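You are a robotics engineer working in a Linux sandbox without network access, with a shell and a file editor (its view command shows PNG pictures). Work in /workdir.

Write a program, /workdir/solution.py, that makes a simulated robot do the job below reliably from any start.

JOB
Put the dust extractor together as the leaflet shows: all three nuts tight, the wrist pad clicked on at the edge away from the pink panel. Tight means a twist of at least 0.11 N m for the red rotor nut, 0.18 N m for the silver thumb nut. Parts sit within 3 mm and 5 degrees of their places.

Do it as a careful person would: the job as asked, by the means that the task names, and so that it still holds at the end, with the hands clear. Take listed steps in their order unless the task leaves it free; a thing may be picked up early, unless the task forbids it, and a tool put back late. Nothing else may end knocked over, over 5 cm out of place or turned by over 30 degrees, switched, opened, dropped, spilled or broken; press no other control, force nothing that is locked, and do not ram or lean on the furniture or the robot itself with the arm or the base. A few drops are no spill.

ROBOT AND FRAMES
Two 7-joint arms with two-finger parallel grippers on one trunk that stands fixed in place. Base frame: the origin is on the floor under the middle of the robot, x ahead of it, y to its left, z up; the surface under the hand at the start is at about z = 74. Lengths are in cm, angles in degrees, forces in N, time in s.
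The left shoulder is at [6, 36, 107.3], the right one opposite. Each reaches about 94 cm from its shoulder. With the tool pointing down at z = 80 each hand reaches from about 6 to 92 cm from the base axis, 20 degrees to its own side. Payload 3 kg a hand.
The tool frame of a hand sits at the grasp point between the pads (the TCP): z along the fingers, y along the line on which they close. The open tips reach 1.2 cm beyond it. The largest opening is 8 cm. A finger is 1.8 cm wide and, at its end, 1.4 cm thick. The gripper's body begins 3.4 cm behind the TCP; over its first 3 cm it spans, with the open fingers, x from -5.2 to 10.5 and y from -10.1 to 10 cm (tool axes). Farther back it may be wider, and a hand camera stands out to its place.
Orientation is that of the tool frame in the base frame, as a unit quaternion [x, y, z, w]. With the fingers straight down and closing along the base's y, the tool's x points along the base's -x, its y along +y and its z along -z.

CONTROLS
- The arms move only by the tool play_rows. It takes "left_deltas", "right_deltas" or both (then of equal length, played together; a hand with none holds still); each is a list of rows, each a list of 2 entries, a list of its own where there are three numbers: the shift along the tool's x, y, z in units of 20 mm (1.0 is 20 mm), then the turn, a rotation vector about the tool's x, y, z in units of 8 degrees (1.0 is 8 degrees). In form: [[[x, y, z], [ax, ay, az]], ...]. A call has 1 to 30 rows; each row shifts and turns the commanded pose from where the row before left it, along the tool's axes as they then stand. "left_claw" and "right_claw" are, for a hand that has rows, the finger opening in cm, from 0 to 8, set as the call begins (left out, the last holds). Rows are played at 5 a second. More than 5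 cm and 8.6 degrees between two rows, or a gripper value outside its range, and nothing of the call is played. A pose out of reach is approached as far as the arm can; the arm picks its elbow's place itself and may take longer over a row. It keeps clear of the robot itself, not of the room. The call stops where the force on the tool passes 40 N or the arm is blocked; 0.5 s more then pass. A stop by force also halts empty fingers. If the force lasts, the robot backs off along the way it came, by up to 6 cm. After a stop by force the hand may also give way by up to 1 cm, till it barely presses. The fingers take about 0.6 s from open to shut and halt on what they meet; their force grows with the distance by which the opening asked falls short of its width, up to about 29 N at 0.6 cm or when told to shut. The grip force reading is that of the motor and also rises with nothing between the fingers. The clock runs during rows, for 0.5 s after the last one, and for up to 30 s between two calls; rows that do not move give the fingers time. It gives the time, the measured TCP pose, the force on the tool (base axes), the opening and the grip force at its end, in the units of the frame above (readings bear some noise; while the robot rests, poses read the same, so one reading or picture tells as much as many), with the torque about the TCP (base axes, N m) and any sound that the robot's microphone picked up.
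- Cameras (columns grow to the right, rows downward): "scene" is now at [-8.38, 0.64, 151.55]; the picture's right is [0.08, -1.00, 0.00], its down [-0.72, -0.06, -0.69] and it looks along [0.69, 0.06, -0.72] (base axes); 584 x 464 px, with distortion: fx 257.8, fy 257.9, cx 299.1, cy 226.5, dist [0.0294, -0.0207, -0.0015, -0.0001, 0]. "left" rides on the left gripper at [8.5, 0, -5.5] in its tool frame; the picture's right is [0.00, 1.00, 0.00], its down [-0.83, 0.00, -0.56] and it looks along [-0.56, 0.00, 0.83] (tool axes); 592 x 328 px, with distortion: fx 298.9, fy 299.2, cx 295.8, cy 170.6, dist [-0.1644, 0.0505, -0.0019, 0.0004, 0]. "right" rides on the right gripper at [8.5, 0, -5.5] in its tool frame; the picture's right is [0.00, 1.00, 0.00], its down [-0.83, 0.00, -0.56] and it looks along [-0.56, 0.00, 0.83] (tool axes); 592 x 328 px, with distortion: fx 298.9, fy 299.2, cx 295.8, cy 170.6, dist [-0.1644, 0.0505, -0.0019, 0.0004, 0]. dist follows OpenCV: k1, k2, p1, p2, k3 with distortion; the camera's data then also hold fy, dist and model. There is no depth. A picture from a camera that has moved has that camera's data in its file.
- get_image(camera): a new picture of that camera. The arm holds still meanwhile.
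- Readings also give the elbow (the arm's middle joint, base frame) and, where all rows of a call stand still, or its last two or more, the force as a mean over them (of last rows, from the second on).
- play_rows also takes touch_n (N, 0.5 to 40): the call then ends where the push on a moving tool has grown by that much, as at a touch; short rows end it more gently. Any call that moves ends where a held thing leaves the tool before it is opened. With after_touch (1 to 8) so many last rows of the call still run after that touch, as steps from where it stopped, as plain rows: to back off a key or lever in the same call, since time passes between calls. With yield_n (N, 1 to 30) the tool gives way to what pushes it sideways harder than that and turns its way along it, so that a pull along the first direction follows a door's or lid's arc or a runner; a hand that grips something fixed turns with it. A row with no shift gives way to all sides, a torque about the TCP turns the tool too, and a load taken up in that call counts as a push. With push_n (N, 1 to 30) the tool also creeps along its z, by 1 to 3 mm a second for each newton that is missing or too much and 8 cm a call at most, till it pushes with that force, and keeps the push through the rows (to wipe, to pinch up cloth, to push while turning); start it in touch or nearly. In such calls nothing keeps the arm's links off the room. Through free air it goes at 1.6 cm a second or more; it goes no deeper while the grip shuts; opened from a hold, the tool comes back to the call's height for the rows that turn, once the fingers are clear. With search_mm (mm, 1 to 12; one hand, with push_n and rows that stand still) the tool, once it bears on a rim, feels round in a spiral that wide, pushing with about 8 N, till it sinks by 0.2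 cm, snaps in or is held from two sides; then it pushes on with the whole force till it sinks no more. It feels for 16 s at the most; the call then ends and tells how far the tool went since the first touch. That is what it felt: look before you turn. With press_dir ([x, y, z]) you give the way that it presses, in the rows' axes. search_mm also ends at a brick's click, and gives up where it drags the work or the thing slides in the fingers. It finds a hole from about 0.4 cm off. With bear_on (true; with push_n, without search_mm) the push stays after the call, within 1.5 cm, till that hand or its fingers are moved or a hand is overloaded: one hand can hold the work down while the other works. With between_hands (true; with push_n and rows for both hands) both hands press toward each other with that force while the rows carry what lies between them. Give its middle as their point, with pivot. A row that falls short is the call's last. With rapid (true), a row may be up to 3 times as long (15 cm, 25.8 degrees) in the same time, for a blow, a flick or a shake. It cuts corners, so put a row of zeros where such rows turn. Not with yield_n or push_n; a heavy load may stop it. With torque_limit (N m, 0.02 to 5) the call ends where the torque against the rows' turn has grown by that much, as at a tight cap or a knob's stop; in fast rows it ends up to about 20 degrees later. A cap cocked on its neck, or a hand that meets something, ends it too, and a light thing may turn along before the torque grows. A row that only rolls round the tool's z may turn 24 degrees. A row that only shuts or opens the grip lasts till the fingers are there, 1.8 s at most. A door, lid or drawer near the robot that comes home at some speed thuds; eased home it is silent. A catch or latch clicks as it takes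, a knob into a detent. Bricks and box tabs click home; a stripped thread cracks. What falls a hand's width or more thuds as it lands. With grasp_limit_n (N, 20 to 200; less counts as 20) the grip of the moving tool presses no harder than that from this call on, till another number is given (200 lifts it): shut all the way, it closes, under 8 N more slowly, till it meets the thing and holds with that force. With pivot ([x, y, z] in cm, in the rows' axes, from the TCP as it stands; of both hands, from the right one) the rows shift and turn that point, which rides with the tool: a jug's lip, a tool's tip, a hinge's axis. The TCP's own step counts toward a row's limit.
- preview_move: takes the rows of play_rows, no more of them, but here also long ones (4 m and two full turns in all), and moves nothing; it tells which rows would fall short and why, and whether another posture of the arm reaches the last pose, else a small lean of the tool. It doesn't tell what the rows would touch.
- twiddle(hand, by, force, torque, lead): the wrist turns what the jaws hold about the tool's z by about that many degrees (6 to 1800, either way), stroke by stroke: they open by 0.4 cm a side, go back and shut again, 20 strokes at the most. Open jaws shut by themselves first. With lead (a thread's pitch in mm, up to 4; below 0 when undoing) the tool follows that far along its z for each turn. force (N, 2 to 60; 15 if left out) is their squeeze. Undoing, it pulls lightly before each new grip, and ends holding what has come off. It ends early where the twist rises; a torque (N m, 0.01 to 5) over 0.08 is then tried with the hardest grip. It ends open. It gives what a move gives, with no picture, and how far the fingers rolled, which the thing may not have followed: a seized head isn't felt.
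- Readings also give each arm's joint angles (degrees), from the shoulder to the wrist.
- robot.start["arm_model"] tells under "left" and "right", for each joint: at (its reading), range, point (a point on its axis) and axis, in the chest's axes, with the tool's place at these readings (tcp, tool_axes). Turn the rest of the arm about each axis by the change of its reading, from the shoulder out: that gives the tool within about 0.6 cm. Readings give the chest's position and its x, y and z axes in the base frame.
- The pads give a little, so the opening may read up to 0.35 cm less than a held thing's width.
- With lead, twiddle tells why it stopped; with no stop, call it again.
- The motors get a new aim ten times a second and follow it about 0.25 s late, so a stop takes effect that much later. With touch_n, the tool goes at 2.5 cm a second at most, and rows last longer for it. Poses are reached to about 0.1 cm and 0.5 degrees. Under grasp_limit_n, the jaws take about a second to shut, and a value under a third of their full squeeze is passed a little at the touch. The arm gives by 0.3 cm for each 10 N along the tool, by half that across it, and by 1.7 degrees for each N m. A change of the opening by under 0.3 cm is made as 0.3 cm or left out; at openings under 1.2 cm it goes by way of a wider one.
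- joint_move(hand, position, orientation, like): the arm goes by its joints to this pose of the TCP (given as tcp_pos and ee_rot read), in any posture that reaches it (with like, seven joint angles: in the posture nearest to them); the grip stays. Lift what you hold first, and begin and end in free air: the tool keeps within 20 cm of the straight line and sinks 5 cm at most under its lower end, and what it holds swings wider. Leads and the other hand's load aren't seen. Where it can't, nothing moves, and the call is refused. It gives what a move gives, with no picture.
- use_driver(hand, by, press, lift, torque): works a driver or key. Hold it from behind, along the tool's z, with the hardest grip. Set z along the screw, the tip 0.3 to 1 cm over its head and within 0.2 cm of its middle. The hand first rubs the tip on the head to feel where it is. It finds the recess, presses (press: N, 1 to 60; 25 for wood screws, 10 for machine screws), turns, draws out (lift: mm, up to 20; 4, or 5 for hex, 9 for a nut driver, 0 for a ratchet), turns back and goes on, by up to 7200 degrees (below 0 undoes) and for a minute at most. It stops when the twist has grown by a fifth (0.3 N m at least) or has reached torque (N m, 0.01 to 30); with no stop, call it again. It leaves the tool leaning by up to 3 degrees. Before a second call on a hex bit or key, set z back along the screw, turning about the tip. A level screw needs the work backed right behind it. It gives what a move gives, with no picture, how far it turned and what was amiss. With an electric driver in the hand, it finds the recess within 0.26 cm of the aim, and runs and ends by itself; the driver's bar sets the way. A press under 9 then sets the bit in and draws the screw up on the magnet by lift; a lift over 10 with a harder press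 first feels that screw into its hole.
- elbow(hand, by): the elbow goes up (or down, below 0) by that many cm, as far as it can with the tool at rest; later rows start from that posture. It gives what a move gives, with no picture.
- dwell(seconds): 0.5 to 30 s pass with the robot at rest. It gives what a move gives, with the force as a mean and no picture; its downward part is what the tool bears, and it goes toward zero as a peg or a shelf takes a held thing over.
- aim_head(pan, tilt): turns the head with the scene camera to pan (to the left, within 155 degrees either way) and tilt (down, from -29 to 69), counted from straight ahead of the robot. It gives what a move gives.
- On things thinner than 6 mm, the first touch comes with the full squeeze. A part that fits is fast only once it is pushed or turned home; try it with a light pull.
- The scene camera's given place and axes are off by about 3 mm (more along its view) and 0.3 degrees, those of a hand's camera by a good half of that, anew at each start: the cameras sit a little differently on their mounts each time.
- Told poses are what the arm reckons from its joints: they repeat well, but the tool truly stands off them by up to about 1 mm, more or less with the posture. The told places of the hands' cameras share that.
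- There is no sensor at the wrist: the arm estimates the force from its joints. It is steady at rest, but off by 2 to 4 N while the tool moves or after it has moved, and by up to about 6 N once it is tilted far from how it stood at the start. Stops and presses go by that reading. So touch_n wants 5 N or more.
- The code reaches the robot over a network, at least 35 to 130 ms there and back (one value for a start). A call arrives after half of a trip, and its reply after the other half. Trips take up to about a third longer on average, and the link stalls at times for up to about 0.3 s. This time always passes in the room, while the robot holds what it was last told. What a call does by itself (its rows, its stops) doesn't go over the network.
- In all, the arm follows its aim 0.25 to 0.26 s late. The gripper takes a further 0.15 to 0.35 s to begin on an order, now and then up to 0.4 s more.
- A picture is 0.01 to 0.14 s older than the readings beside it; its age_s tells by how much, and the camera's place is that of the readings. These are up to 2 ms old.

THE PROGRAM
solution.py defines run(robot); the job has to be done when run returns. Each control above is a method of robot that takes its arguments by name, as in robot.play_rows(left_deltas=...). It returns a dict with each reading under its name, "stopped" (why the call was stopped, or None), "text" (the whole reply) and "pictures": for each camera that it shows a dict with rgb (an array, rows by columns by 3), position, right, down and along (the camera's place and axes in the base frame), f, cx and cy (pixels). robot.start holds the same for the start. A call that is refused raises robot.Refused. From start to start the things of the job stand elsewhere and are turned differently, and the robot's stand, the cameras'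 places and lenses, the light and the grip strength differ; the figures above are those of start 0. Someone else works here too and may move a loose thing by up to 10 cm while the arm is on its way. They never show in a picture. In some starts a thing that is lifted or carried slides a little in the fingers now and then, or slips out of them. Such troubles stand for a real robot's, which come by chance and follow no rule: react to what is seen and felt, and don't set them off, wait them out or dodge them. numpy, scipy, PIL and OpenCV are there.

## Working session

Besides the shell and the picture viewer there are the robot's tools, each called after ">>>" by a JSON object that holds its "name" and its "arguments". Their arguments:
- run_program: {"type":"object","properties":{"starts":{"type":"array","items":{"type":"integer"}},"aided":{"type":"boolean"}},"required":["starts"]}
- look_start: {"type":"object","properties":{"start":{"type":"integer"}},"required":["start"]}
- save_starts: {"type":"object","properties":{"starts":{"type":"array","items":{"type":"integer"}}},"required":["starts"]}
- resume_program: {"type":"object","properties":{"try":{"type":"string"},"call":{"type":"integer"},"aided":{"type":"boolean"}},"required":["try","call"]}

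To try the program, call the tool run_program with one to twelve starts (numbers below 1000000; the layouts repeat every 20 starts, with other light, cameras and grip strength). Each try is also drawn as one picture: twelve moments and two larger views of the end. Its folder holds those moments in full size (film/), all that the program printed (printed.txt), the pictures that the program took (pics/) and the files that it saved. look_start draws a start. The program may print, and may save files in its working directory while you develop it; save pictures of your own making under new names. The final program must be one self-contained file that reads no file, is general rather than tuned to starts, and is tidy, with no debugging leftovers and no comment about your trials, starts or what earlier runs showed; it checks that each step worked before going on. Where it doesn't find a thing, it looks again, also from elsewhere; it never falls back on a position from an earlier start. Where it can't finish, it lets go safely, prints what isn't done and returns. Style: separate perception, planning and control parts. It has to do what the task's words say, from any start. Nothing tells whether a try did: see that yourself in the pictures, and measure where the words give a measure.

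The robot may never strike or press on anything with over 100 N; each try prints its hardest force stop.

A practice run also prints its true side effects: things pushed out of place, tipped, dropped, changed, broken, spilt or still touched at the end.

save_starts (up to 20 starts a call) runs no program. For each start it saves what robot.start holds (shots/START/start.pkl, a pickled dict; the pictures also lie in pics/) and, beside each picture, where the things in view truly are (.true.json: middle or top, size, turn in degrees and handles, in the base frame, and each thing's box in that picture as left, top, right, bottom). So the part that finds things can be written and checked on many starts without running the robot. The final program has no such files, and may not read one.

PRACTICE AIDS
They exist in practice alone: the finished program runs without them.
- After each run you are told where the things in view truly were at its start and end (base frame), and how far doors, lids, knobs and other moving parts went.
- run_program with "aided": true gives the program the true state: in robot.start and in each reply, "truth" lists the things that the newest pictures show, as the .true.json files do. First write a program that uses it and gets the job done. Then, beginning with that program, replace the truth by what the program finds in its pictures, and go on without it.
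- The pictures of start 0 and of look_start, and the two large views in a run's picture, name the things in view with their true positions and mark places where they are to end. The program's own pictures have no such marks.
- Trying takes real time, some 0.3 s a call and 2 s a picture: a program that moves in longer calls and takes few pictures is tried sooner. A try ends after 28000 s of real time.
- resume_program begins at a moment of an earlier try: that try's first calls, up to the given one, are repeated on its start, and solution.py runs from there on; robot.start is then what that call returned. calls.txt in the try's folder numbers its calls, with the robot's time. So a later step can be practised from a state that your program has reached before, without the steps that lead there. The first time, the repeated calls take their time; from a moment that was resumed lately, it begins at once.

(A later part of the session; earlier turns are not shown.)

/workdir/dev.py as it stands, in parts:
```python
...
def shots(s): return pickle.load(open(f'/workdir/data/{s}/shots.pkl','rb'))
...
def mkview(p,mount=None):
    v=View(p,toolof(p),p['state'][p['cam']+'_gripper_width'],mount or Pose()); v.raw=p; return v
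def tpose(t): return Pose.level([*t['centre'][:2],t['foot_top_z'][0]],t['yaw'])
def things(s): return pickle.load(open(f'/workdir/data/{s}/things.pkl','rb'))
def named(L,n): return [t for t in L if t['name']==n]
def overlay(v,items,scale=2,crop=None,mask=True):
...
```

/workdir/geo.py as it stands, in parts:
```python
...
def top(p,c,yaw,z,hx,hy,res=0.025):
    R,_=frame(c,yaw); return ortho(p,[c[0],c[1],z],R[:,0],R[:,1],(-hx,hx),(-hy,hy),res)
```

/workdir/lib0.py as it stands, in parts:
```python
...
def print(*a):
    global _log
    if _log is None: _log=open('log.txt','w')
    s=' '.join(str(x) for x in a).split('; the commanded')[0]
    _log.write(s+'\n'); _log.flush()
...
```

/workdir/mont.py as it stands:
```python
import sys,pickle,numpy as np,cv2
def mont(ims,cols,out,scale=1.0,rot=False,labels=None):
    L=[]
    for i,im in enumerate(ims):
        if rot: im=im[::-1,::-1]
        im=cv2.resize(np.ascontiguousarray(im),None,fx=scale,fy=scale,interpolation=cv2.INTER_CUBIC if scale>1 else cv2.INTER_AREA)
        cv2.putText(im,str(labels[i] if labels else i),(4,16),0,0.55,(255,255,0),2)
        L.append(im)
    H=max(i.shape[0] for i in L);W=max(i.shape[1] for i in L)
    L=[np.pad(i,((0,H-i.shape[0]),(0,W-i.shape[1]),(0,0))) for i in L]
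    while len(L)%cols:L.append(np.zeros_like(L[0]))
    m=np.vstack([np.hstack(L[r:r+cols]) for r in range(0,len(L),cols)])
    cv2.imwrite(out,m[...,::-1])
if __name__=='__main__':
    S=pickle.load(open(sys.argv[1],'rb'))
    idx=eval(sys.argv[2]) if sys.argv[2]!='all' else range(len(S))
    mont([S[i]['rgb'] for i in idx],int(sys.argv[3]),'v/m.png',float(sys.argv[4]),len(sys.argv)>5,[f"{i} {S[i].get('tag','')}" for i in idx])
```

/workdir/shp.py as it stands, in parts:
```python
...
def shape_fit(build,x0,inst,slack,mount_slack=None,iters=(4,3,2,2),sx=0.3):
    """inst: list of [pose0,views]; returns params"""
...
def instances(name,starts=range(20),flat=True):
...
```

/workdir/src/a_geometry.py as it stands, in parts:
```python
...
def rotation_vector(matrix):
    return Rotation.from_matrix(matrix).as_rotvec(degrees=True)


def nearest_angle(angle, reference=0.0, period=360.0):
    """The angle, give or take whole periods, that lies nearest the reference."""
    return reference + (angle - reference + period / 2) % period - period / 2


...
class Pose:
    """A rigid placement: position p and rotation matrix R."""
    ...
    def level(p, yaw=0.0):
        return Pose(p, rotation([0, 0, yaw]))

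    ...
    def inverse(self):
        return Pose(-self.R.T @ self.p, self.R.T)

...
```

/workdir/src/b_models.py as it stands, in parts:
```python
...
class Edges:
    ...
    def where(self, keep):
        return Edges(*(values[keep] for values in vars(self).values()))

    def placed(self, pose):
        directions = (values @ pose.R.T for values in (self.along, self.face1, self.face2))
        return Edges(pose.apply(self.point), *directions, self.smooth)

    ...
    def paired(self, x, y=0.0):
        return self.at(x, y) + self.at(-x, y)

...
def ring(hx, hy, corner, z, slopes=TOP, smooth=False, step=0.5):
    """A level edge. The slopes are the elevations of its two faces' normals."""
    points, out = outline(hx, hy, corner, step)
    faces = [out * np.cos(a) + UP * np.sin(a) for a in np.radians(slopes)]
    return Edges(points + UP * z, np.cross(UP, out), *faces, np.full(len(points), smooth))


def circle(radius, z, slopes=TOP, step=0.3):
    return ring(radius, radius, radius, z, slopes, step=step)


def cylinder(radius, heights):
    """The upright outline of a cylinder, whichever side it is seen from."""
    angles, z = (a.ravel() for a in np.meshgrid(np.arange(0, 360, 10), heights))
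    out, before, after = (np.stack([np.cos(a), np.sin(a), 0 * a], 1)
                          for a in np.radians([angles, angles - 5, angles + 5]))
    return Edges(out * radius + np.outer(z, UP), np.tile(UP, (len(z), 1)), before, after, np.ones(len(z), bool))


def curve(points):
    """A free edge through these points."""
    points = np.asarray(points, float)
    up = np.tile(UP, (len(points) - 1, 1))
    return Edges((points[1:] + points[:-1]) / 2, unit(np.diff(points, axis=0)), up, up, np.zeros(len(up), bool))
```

View /workdir/v/m.png

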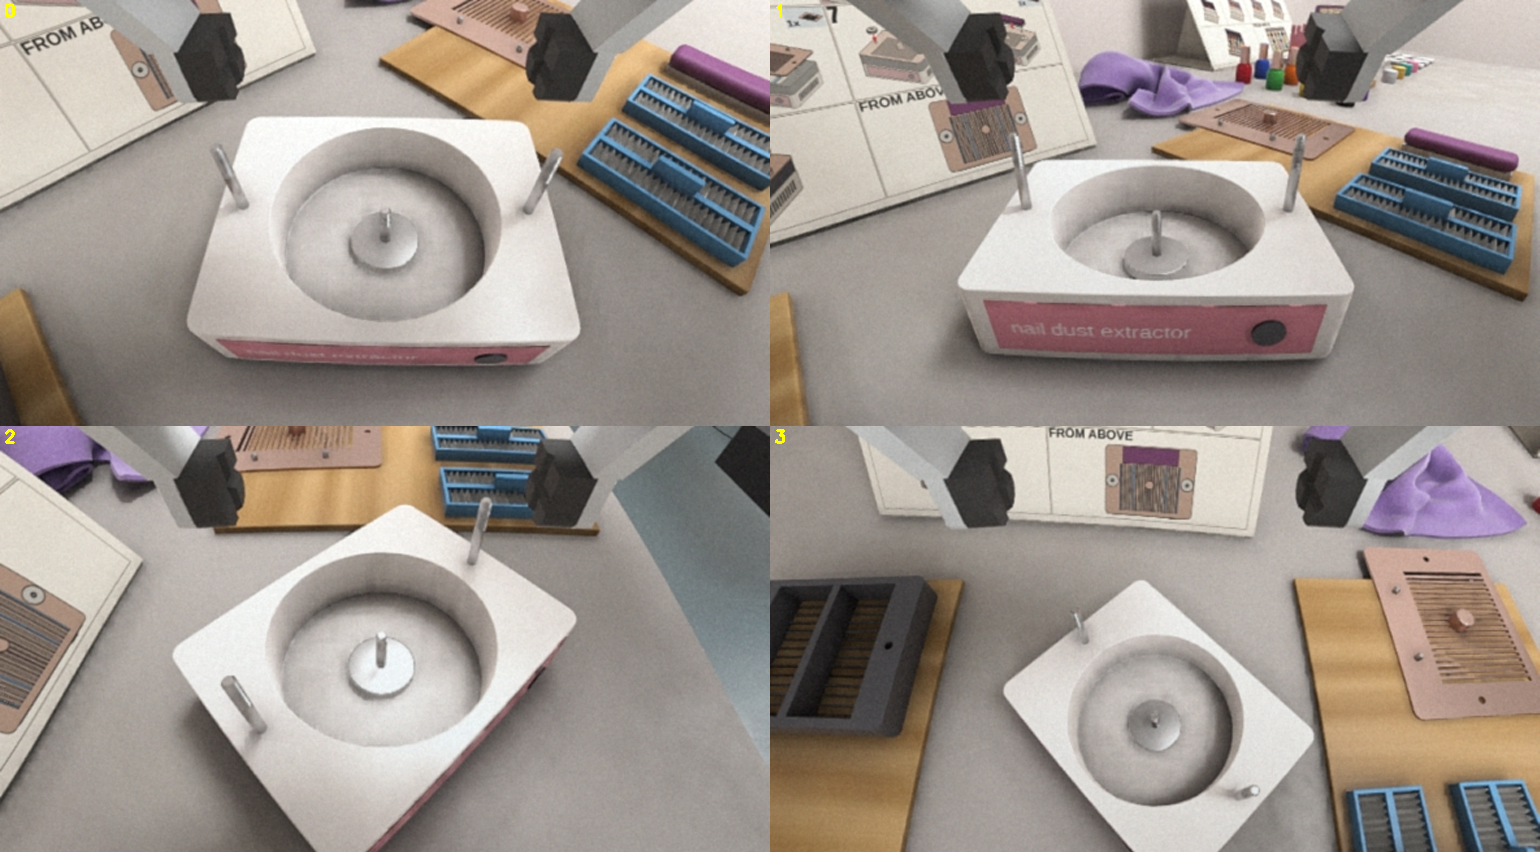

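```bash
cd /workdir; cat > t2.py <<'E'
from dev import *
H=ring(9,7,0.88,4.5)+circle(6.05,4.5,POCKET,0.5)+cylinder(0.3,np.arange(5.2,9.0,0.4)).paired(7.6)+ring(9,7,0.88,0.24,FOOT)+cylinder(0.25,np.arange(2,4.2,0.4))
M={};E=[]
for s in range(20):
    S=shots(s); t=named(things(s),'extractor housing')[0]
    for h,idx in (('left',[5,6,7,8]),('right',[9,10,11,12])):
        V=[mkview(S[i]) for i in idx]
        p=fit(H,tpose(t),V,[1,1,0.01,0.01,0.01,3],(8,5,3,2,2),mount_slack=[0.2]*3+[0.2]*3)
        m=V[0].told.inverse()@V[0].camera; M[s,h]=(m.p,m.R); E.append([*(p.p-tpose(t).p)[:2],nearest_angle(p.yaw-t['yaw'])])
pickle.dump(M,open('mounts.pkl','wb'))
np.set_printoptions(precision=3,suppress=True)
print(np.mean(E,0),np.std(E,0))
print(np.mean([m[0] for m in M.values()],0),np.std([m[0] for m in M.values()],0),np.mean([rotation_vector(m[1]) for m in M.values()],0),np.std([rotation_vector(m[1]) for m in M.values()],0))
E
python3 t2.py; cat > t4.py <<'E'
from shp import *
FL=[0.5,0.5,0.03,0.05,0.05,3]
ims=[]
def go(name,build,x0,show=(0,),crop=None,**k):
    I=instances(name); print(name,len(I))
    x,poses=shape_fit(build,x0,[i[:2] for i in I],FL,**k)
    E=np.array([[*(p.p-i[0].p),nearest_angle(p.yaw-i[0].yaw)] for p,i in zip(poses,I)]); print('  err',E.mean(0).round(3),E.std(0).round(3))
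    for k in show: ims.append(overlay(I[k][1][1],[(build(**x),poses[k])],1.5 if not crop else 4,crop))
def frame(hx,hy,c,z,zf,bx,bhx,bhy,rh,xh):
    return ring(hx,hy,c,z)+ring(hx,hy,c,zf,FOOT)+ring(bhx,bhy,0,z,POCKET).paired(bx)+circle(rh,z,POCKET).paired(xh)
go('filter frame',frame,dict(hx=9,hy=7,c=0.85,z=2.8,zf=0,bx=3.3,bhx=2.9,bhy=6.2,rh=0.35,xh=7.6))
def cart(hx,hy,z,zf,bx,bhx,bhy,tx,ty,tz):
    pk=ring(bhx,bhy,0,z,POCKET).paired(bx); pk=pk.where((abs(pk.point[:,0])>1)|(abs(pk.point[:,1])>3))
    return ring(hx,hy,0,z)+ring(hx,hy,0,zf,FOOT)+pk+ring(tx,ty,0,tz)
go('filter cartridge',cart,dict(hx=2.8,hy=6.1,z=1.3,zf=0,bx=1.4,bhx=1.1,bhy=5.8,tx=0.3,ty=1.6,tz=2.4))
def grille(hx,hy,c,z,zf,rh,xh,rk,zk,yk,sx):
    sl=ring(sx,4.7,0,z,POCKET).at(0,-1.3); sl=sl.where(abs(sl.along[:,1])>0.9)
    return ring(hx,hy,c,z)+ring(hx,hy,c,zf,FOOT)+circle(rh,z,POCKET).paired(xh)+circle(rk,zk).at(0,yk)+sl
go('extractor grille',grille,dict(hx=9,hy=7,c=0.85,z=0.3,zf=0,rh=0.35,xh=7.6,rk=0.9,zk=1.6,yk=-0.5,sx=6.0))
def pad(hx,hy,c,z,r,bx,by,z0):
    e=ring(bx,by,0,0,FOOT)
    for a in range(-40,90,10):
        i=r*(1-np.cos(np.radians(a))); e1=ring(hx-i,hy-i,max(c-i,0.11),(z-r if a>=0 else z0)+r*np.sin(np.radians(a)),(a-5,a+5),True,0.45)
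        e=e+e1
    return e
go('wrist pad',pad,dict(hx=5.5,hy=1.6,c=0.62,z=2.3,r=0.6,bx=5.4,by=1.5,z0=1.4))
mont(ims,2,'v/m.png')
E
time python3 t4.py
```

```text
[-0.015 -0.004  0.018] [0.062 0.068 0.259]
[ 0.023  0.024 -0.023] [0.116 0.091 0.189] [-0.029  0.014  0.006] [0.074 0.069 0.048]
filter frame 20
hx=8.971(0.005) hy=6.974(0.004) c=0.811(0.010) z=2.731(0.009) zf=-0.071(0.017) bx=3.311(0.002) bhx=2.910(0.002) bhy=6.197(0.004) rh=0.351(0.002) xh=7.603(0.005) support 0.81 min 0.72
  err [-0.027  0.021 -0.     0.132] [0.052 0.069 0.028 0.217]
filter cartridge 40
hx=2.789(0.003) hy=6.078(0.007) z=1.244(0.015) zf=-0.034(0.021) bx=1.409(0.002) bhx=1.114(0.002) bhy=5.810(0.006) tx=0.304(0.005) ty=1.599(2.999) tz=2.310(0.191) support 0.89 min 0.71
  err [ 0.005  0.001  0.    -0.031] [0.072 0.068 0.01  0.219]
extractor grille 20
hx=8.992(0.003) hy=6.995(0.002) c=0.847(0.014) z=0.271(0.007) zf=0.325(0.017) rh=0.329(0.002) xh=7.589(0.003) rk=0.867(0.003) zk=1.503(0.009) yk=-0.502(0.004) sx=5.989(0.002) support 0.86 min 0.71
  err [-0.012  0.018 -0.    -0.01 ] [0.071 0.07  0.022 0.184]
wrist pad 20
hx=5.514(0.016) hy=1.617(0.006) c=0.736(0.016) z=2.318(0.044) r=0.950(0.079) bx=5.451(0.022) by=1.496(2.998) z0=1.325(0.066) support 0.77 min 0.66
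  err [ 0.036  0.009 -0.    -0.054] [0.071 0.07  0.009 0.155]
real	0m6.302s
user	0m5.876s
sys	0m0.329s
```

View /workdir/v/m.png

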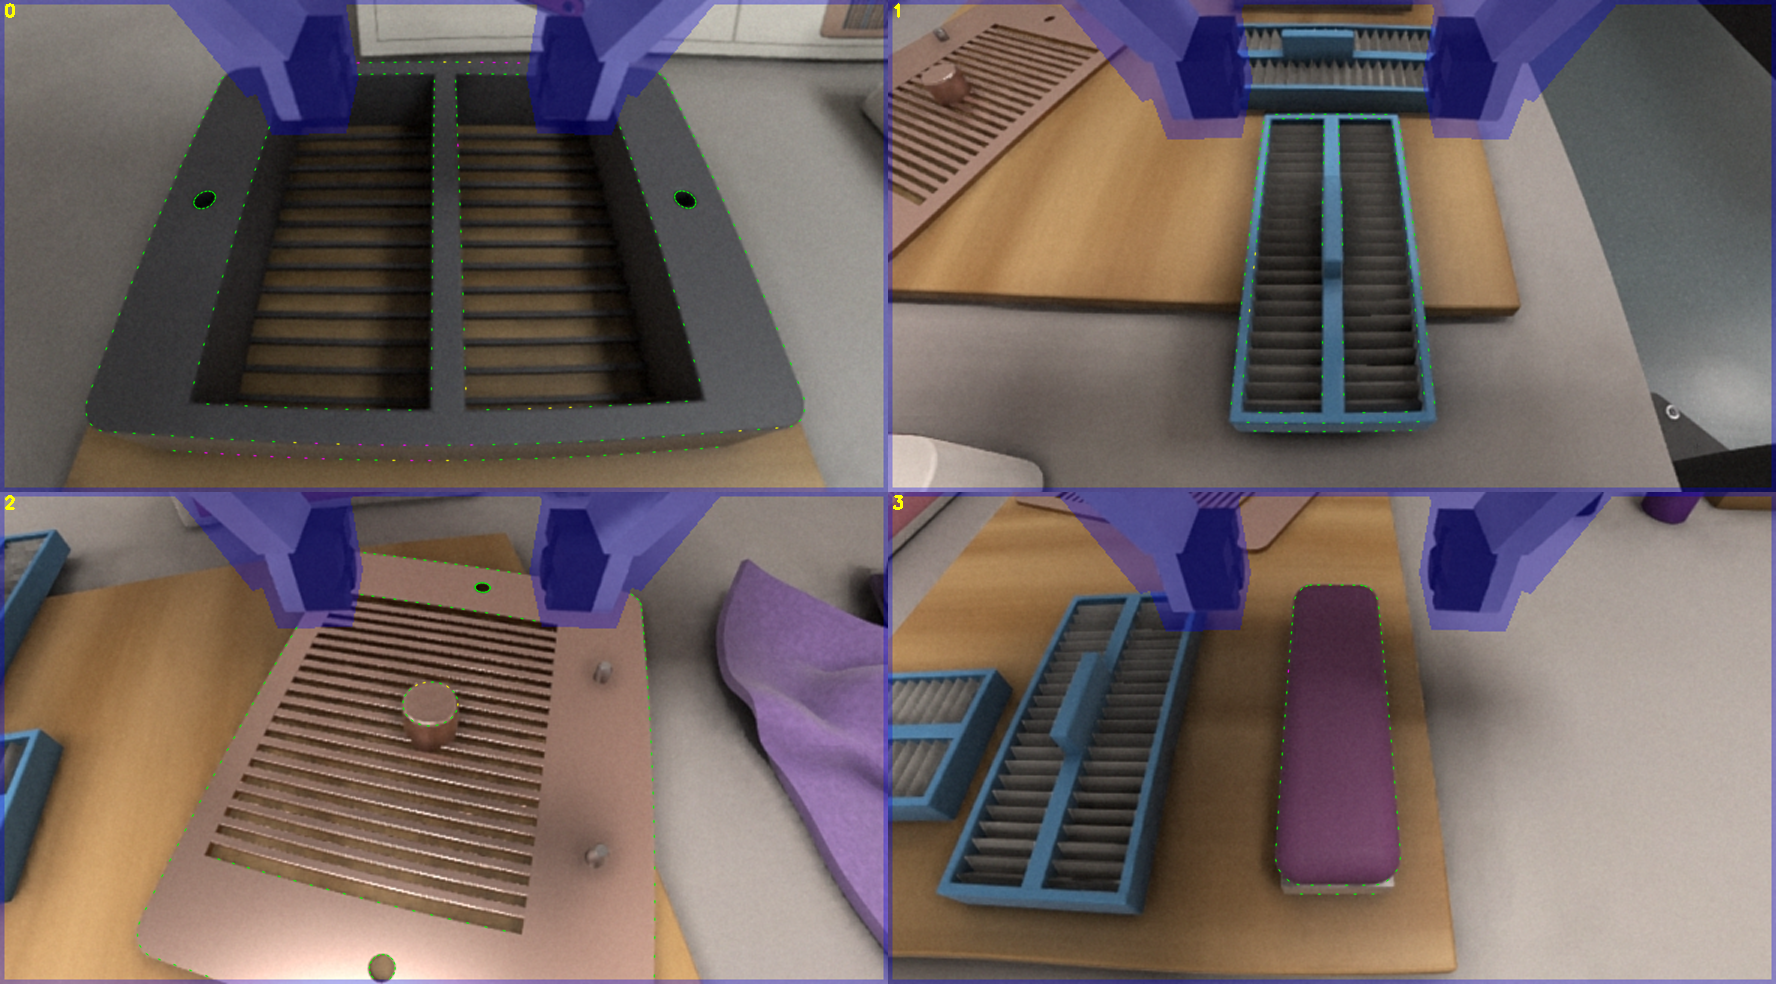

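```bash
cd /workdir; sed -i 's/0.88,4.5)+circle(6.05,4.5,/0.88,4.54)+circle(6.05,4.54,/' t2.py; python3 t2.py; python3 - <<'E'
import sys; sys.path.insert(0,'/workdir')
from dev import *
import geo
S=pickle.load(open('/workdir/runs/003_start4/shots.pkl','rb'))
t=named(S[0]['truth'],'extractor rotor')[0]
ims=[geo.top(S[i],t['centre'],t['yaw'],75.4,6.5,6.5,0.02) for i in (0,1)]
mont(ims,2,'/workdir/v/m.png',1)
E
```

```text
[-0.014 -0.004  0.017] [0.062 0.068 0.259]
[ 0.023  0.048 -0.057] [0.116 0.091 0.189] [-0.025  0.014  0.005] [0.074 0.07  0.048]
```

View /workdir/v/m.png

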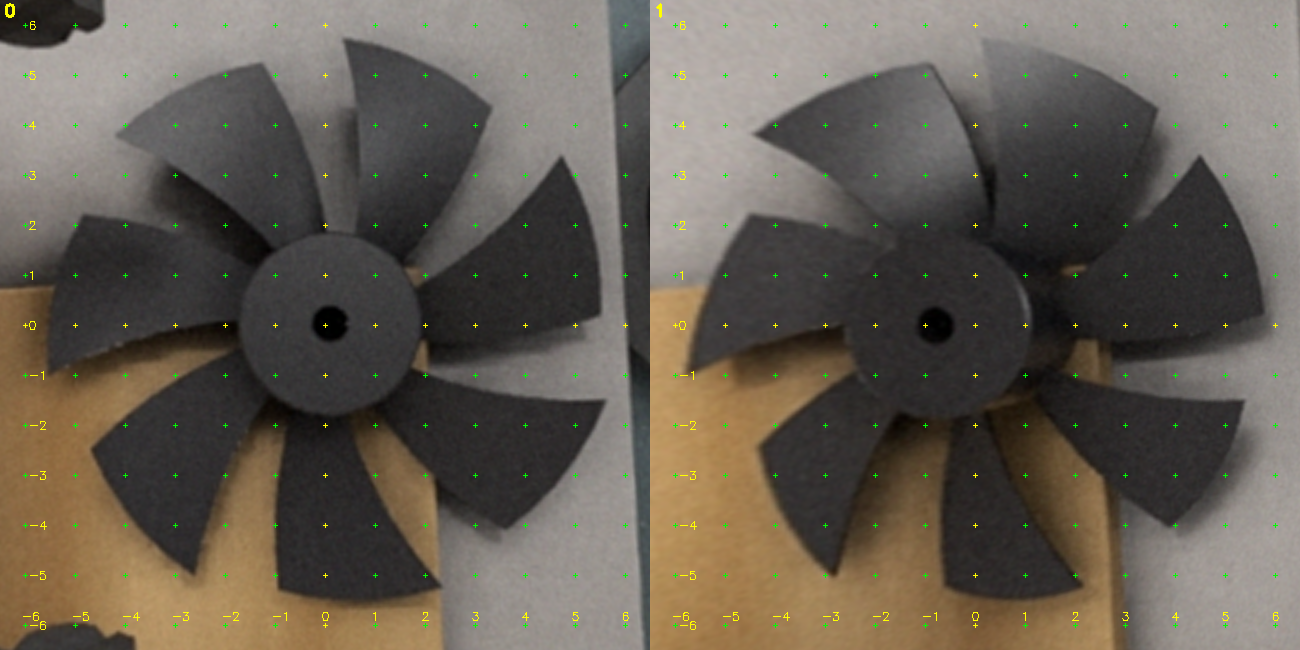

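```bash
cd /workdir; cat > t5.py <<'E'
from shp import *
FL=[0.5,0.5,0.03,0.05,0.05,3]
ims=[]
def go(name,build,x0,show=(0,),crop=None,flat=True,**k):
    I=instances(name); print(name,len(I))
    x,poses=shape_fit(build,x0,[i[:2] for i in I],FL,**k)
    E=np.array([[*(p.p-i[0].p),nearest_angle(p.yaw-i[0].yaw)] for p,i in zip(poses,I)]); print('  err',E.mean(0).round(3),E.std(0).round(3))
    for k in show: ims.append(overlay(I[k][1][1],[(build(**x),poses[k])],*crop))
def rotor(rh,zh,rb,R,a0,a1,a2,w0,w1,zl0,zl1,zh0,zh1):
    t=np.linspace(0.25,1,7); r=1.7+(R-1.7)*t
    lo=a0+a1*t+a2*t*t; hi=lo+w0+w1*t
    pol=lambda r,a,z:np.stack(np.broadcast_arrays(r*np.cos(a),r*np.sin(a),z),1)
    u=np.linspace(0,1,8)
    b=curve(pol(r,lo,zl0+(zl1-zl0)*t))+curve(pol(r,hi,zh0+(zh1-zh0)*t))+curve(pol(R,lo[-1]+(hi[-1]-lo[-1])*u,zl1+(zh1-zl1)*u))
    e=circle(rh,zh)+circle(rb,zh,POCKET)
    for k in range(7): e=e+b.placed(Pose.level([0,0,0],360/7*k))
    return e
go('extractor rotor',rotor,dict(rh=1.7,zh=1.9,rb=0.33,R=5.6,a0=-0.19,a1=0.1,a2=0.12,w0=0.6,w1=0,zl0=0.15,zl1=0.15,zh0=1.05,zh1=1.05),(0,),(3,130),iters=(6,5,4,3,2,2))
def nut(r,z1,z0,rb,zb,r0):
    return circle(r,z1)+circle(r0,z0,(0,-90))+cylinder((r+r0)/2,np.linspace(z0+0.15,z1-0.15,3))+circle(rb,zb,POCKET,0.1)
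go('red rotor nut',nut,dict(r=1.22,z1=0.85,z0=0.05,rb=0.28,zb=1.1,r0=1.22),(0,),(6,65),iters=(4,3,2,2))
go('silver thumb nut',nut,dict(r=1.27,z1=1.05,z0=0.3,rb=0.31,zb=1.3,r0=1.27),(0,5,20),(6,65),iters=(4,3,2,2))
mont(ims,3,'v/m.png',0.75)
E
time python3 t5.py
```

```text
extractor rotor 19
rh=1.697(0.002) zh=1.885(0.008) rb=0.318(0.003) R=5.599(0.002) a0=-0.207(0.013) a1=0.245(0.013) a2=-0.005(0.009) w0=0.621(0.003) w1=-0.014(0.003) zl0=0.086(0.015) zl1=0.132(0.010) zh0=0.928(0.015) zh1=1.010(0.009) support 0.81 min 0.72
  err [-0.021 -0.008  0.    -0.001] [0.052 0.05  0.043 0.294]
red rotor nut 16
r=1.244(0.003) z1=1.034(0.013) z0=0.265(0.022) rb=0.309(0.003) zb=1.120(0.013) r0=1.232(0.007) support 0.85 min 0.77
  err [-0.039  0.014 -0.    -0.007] [0.039 0.052 0.016 0.124]
silver thumb nut 37
r=1.305(0.002) z1=1.236(0.007) z0=0.439(0.013) rb=0.312(0.002) zb=1.316(0.007) r0=1.274(0.005) support 0.87 min 0.78
  err [-0.029  0.013  0.    -0.015] [0.05  0.063 0.025 0.153]
real	0m4.826s
user	0m3.909s
sys	0m0.321s
```

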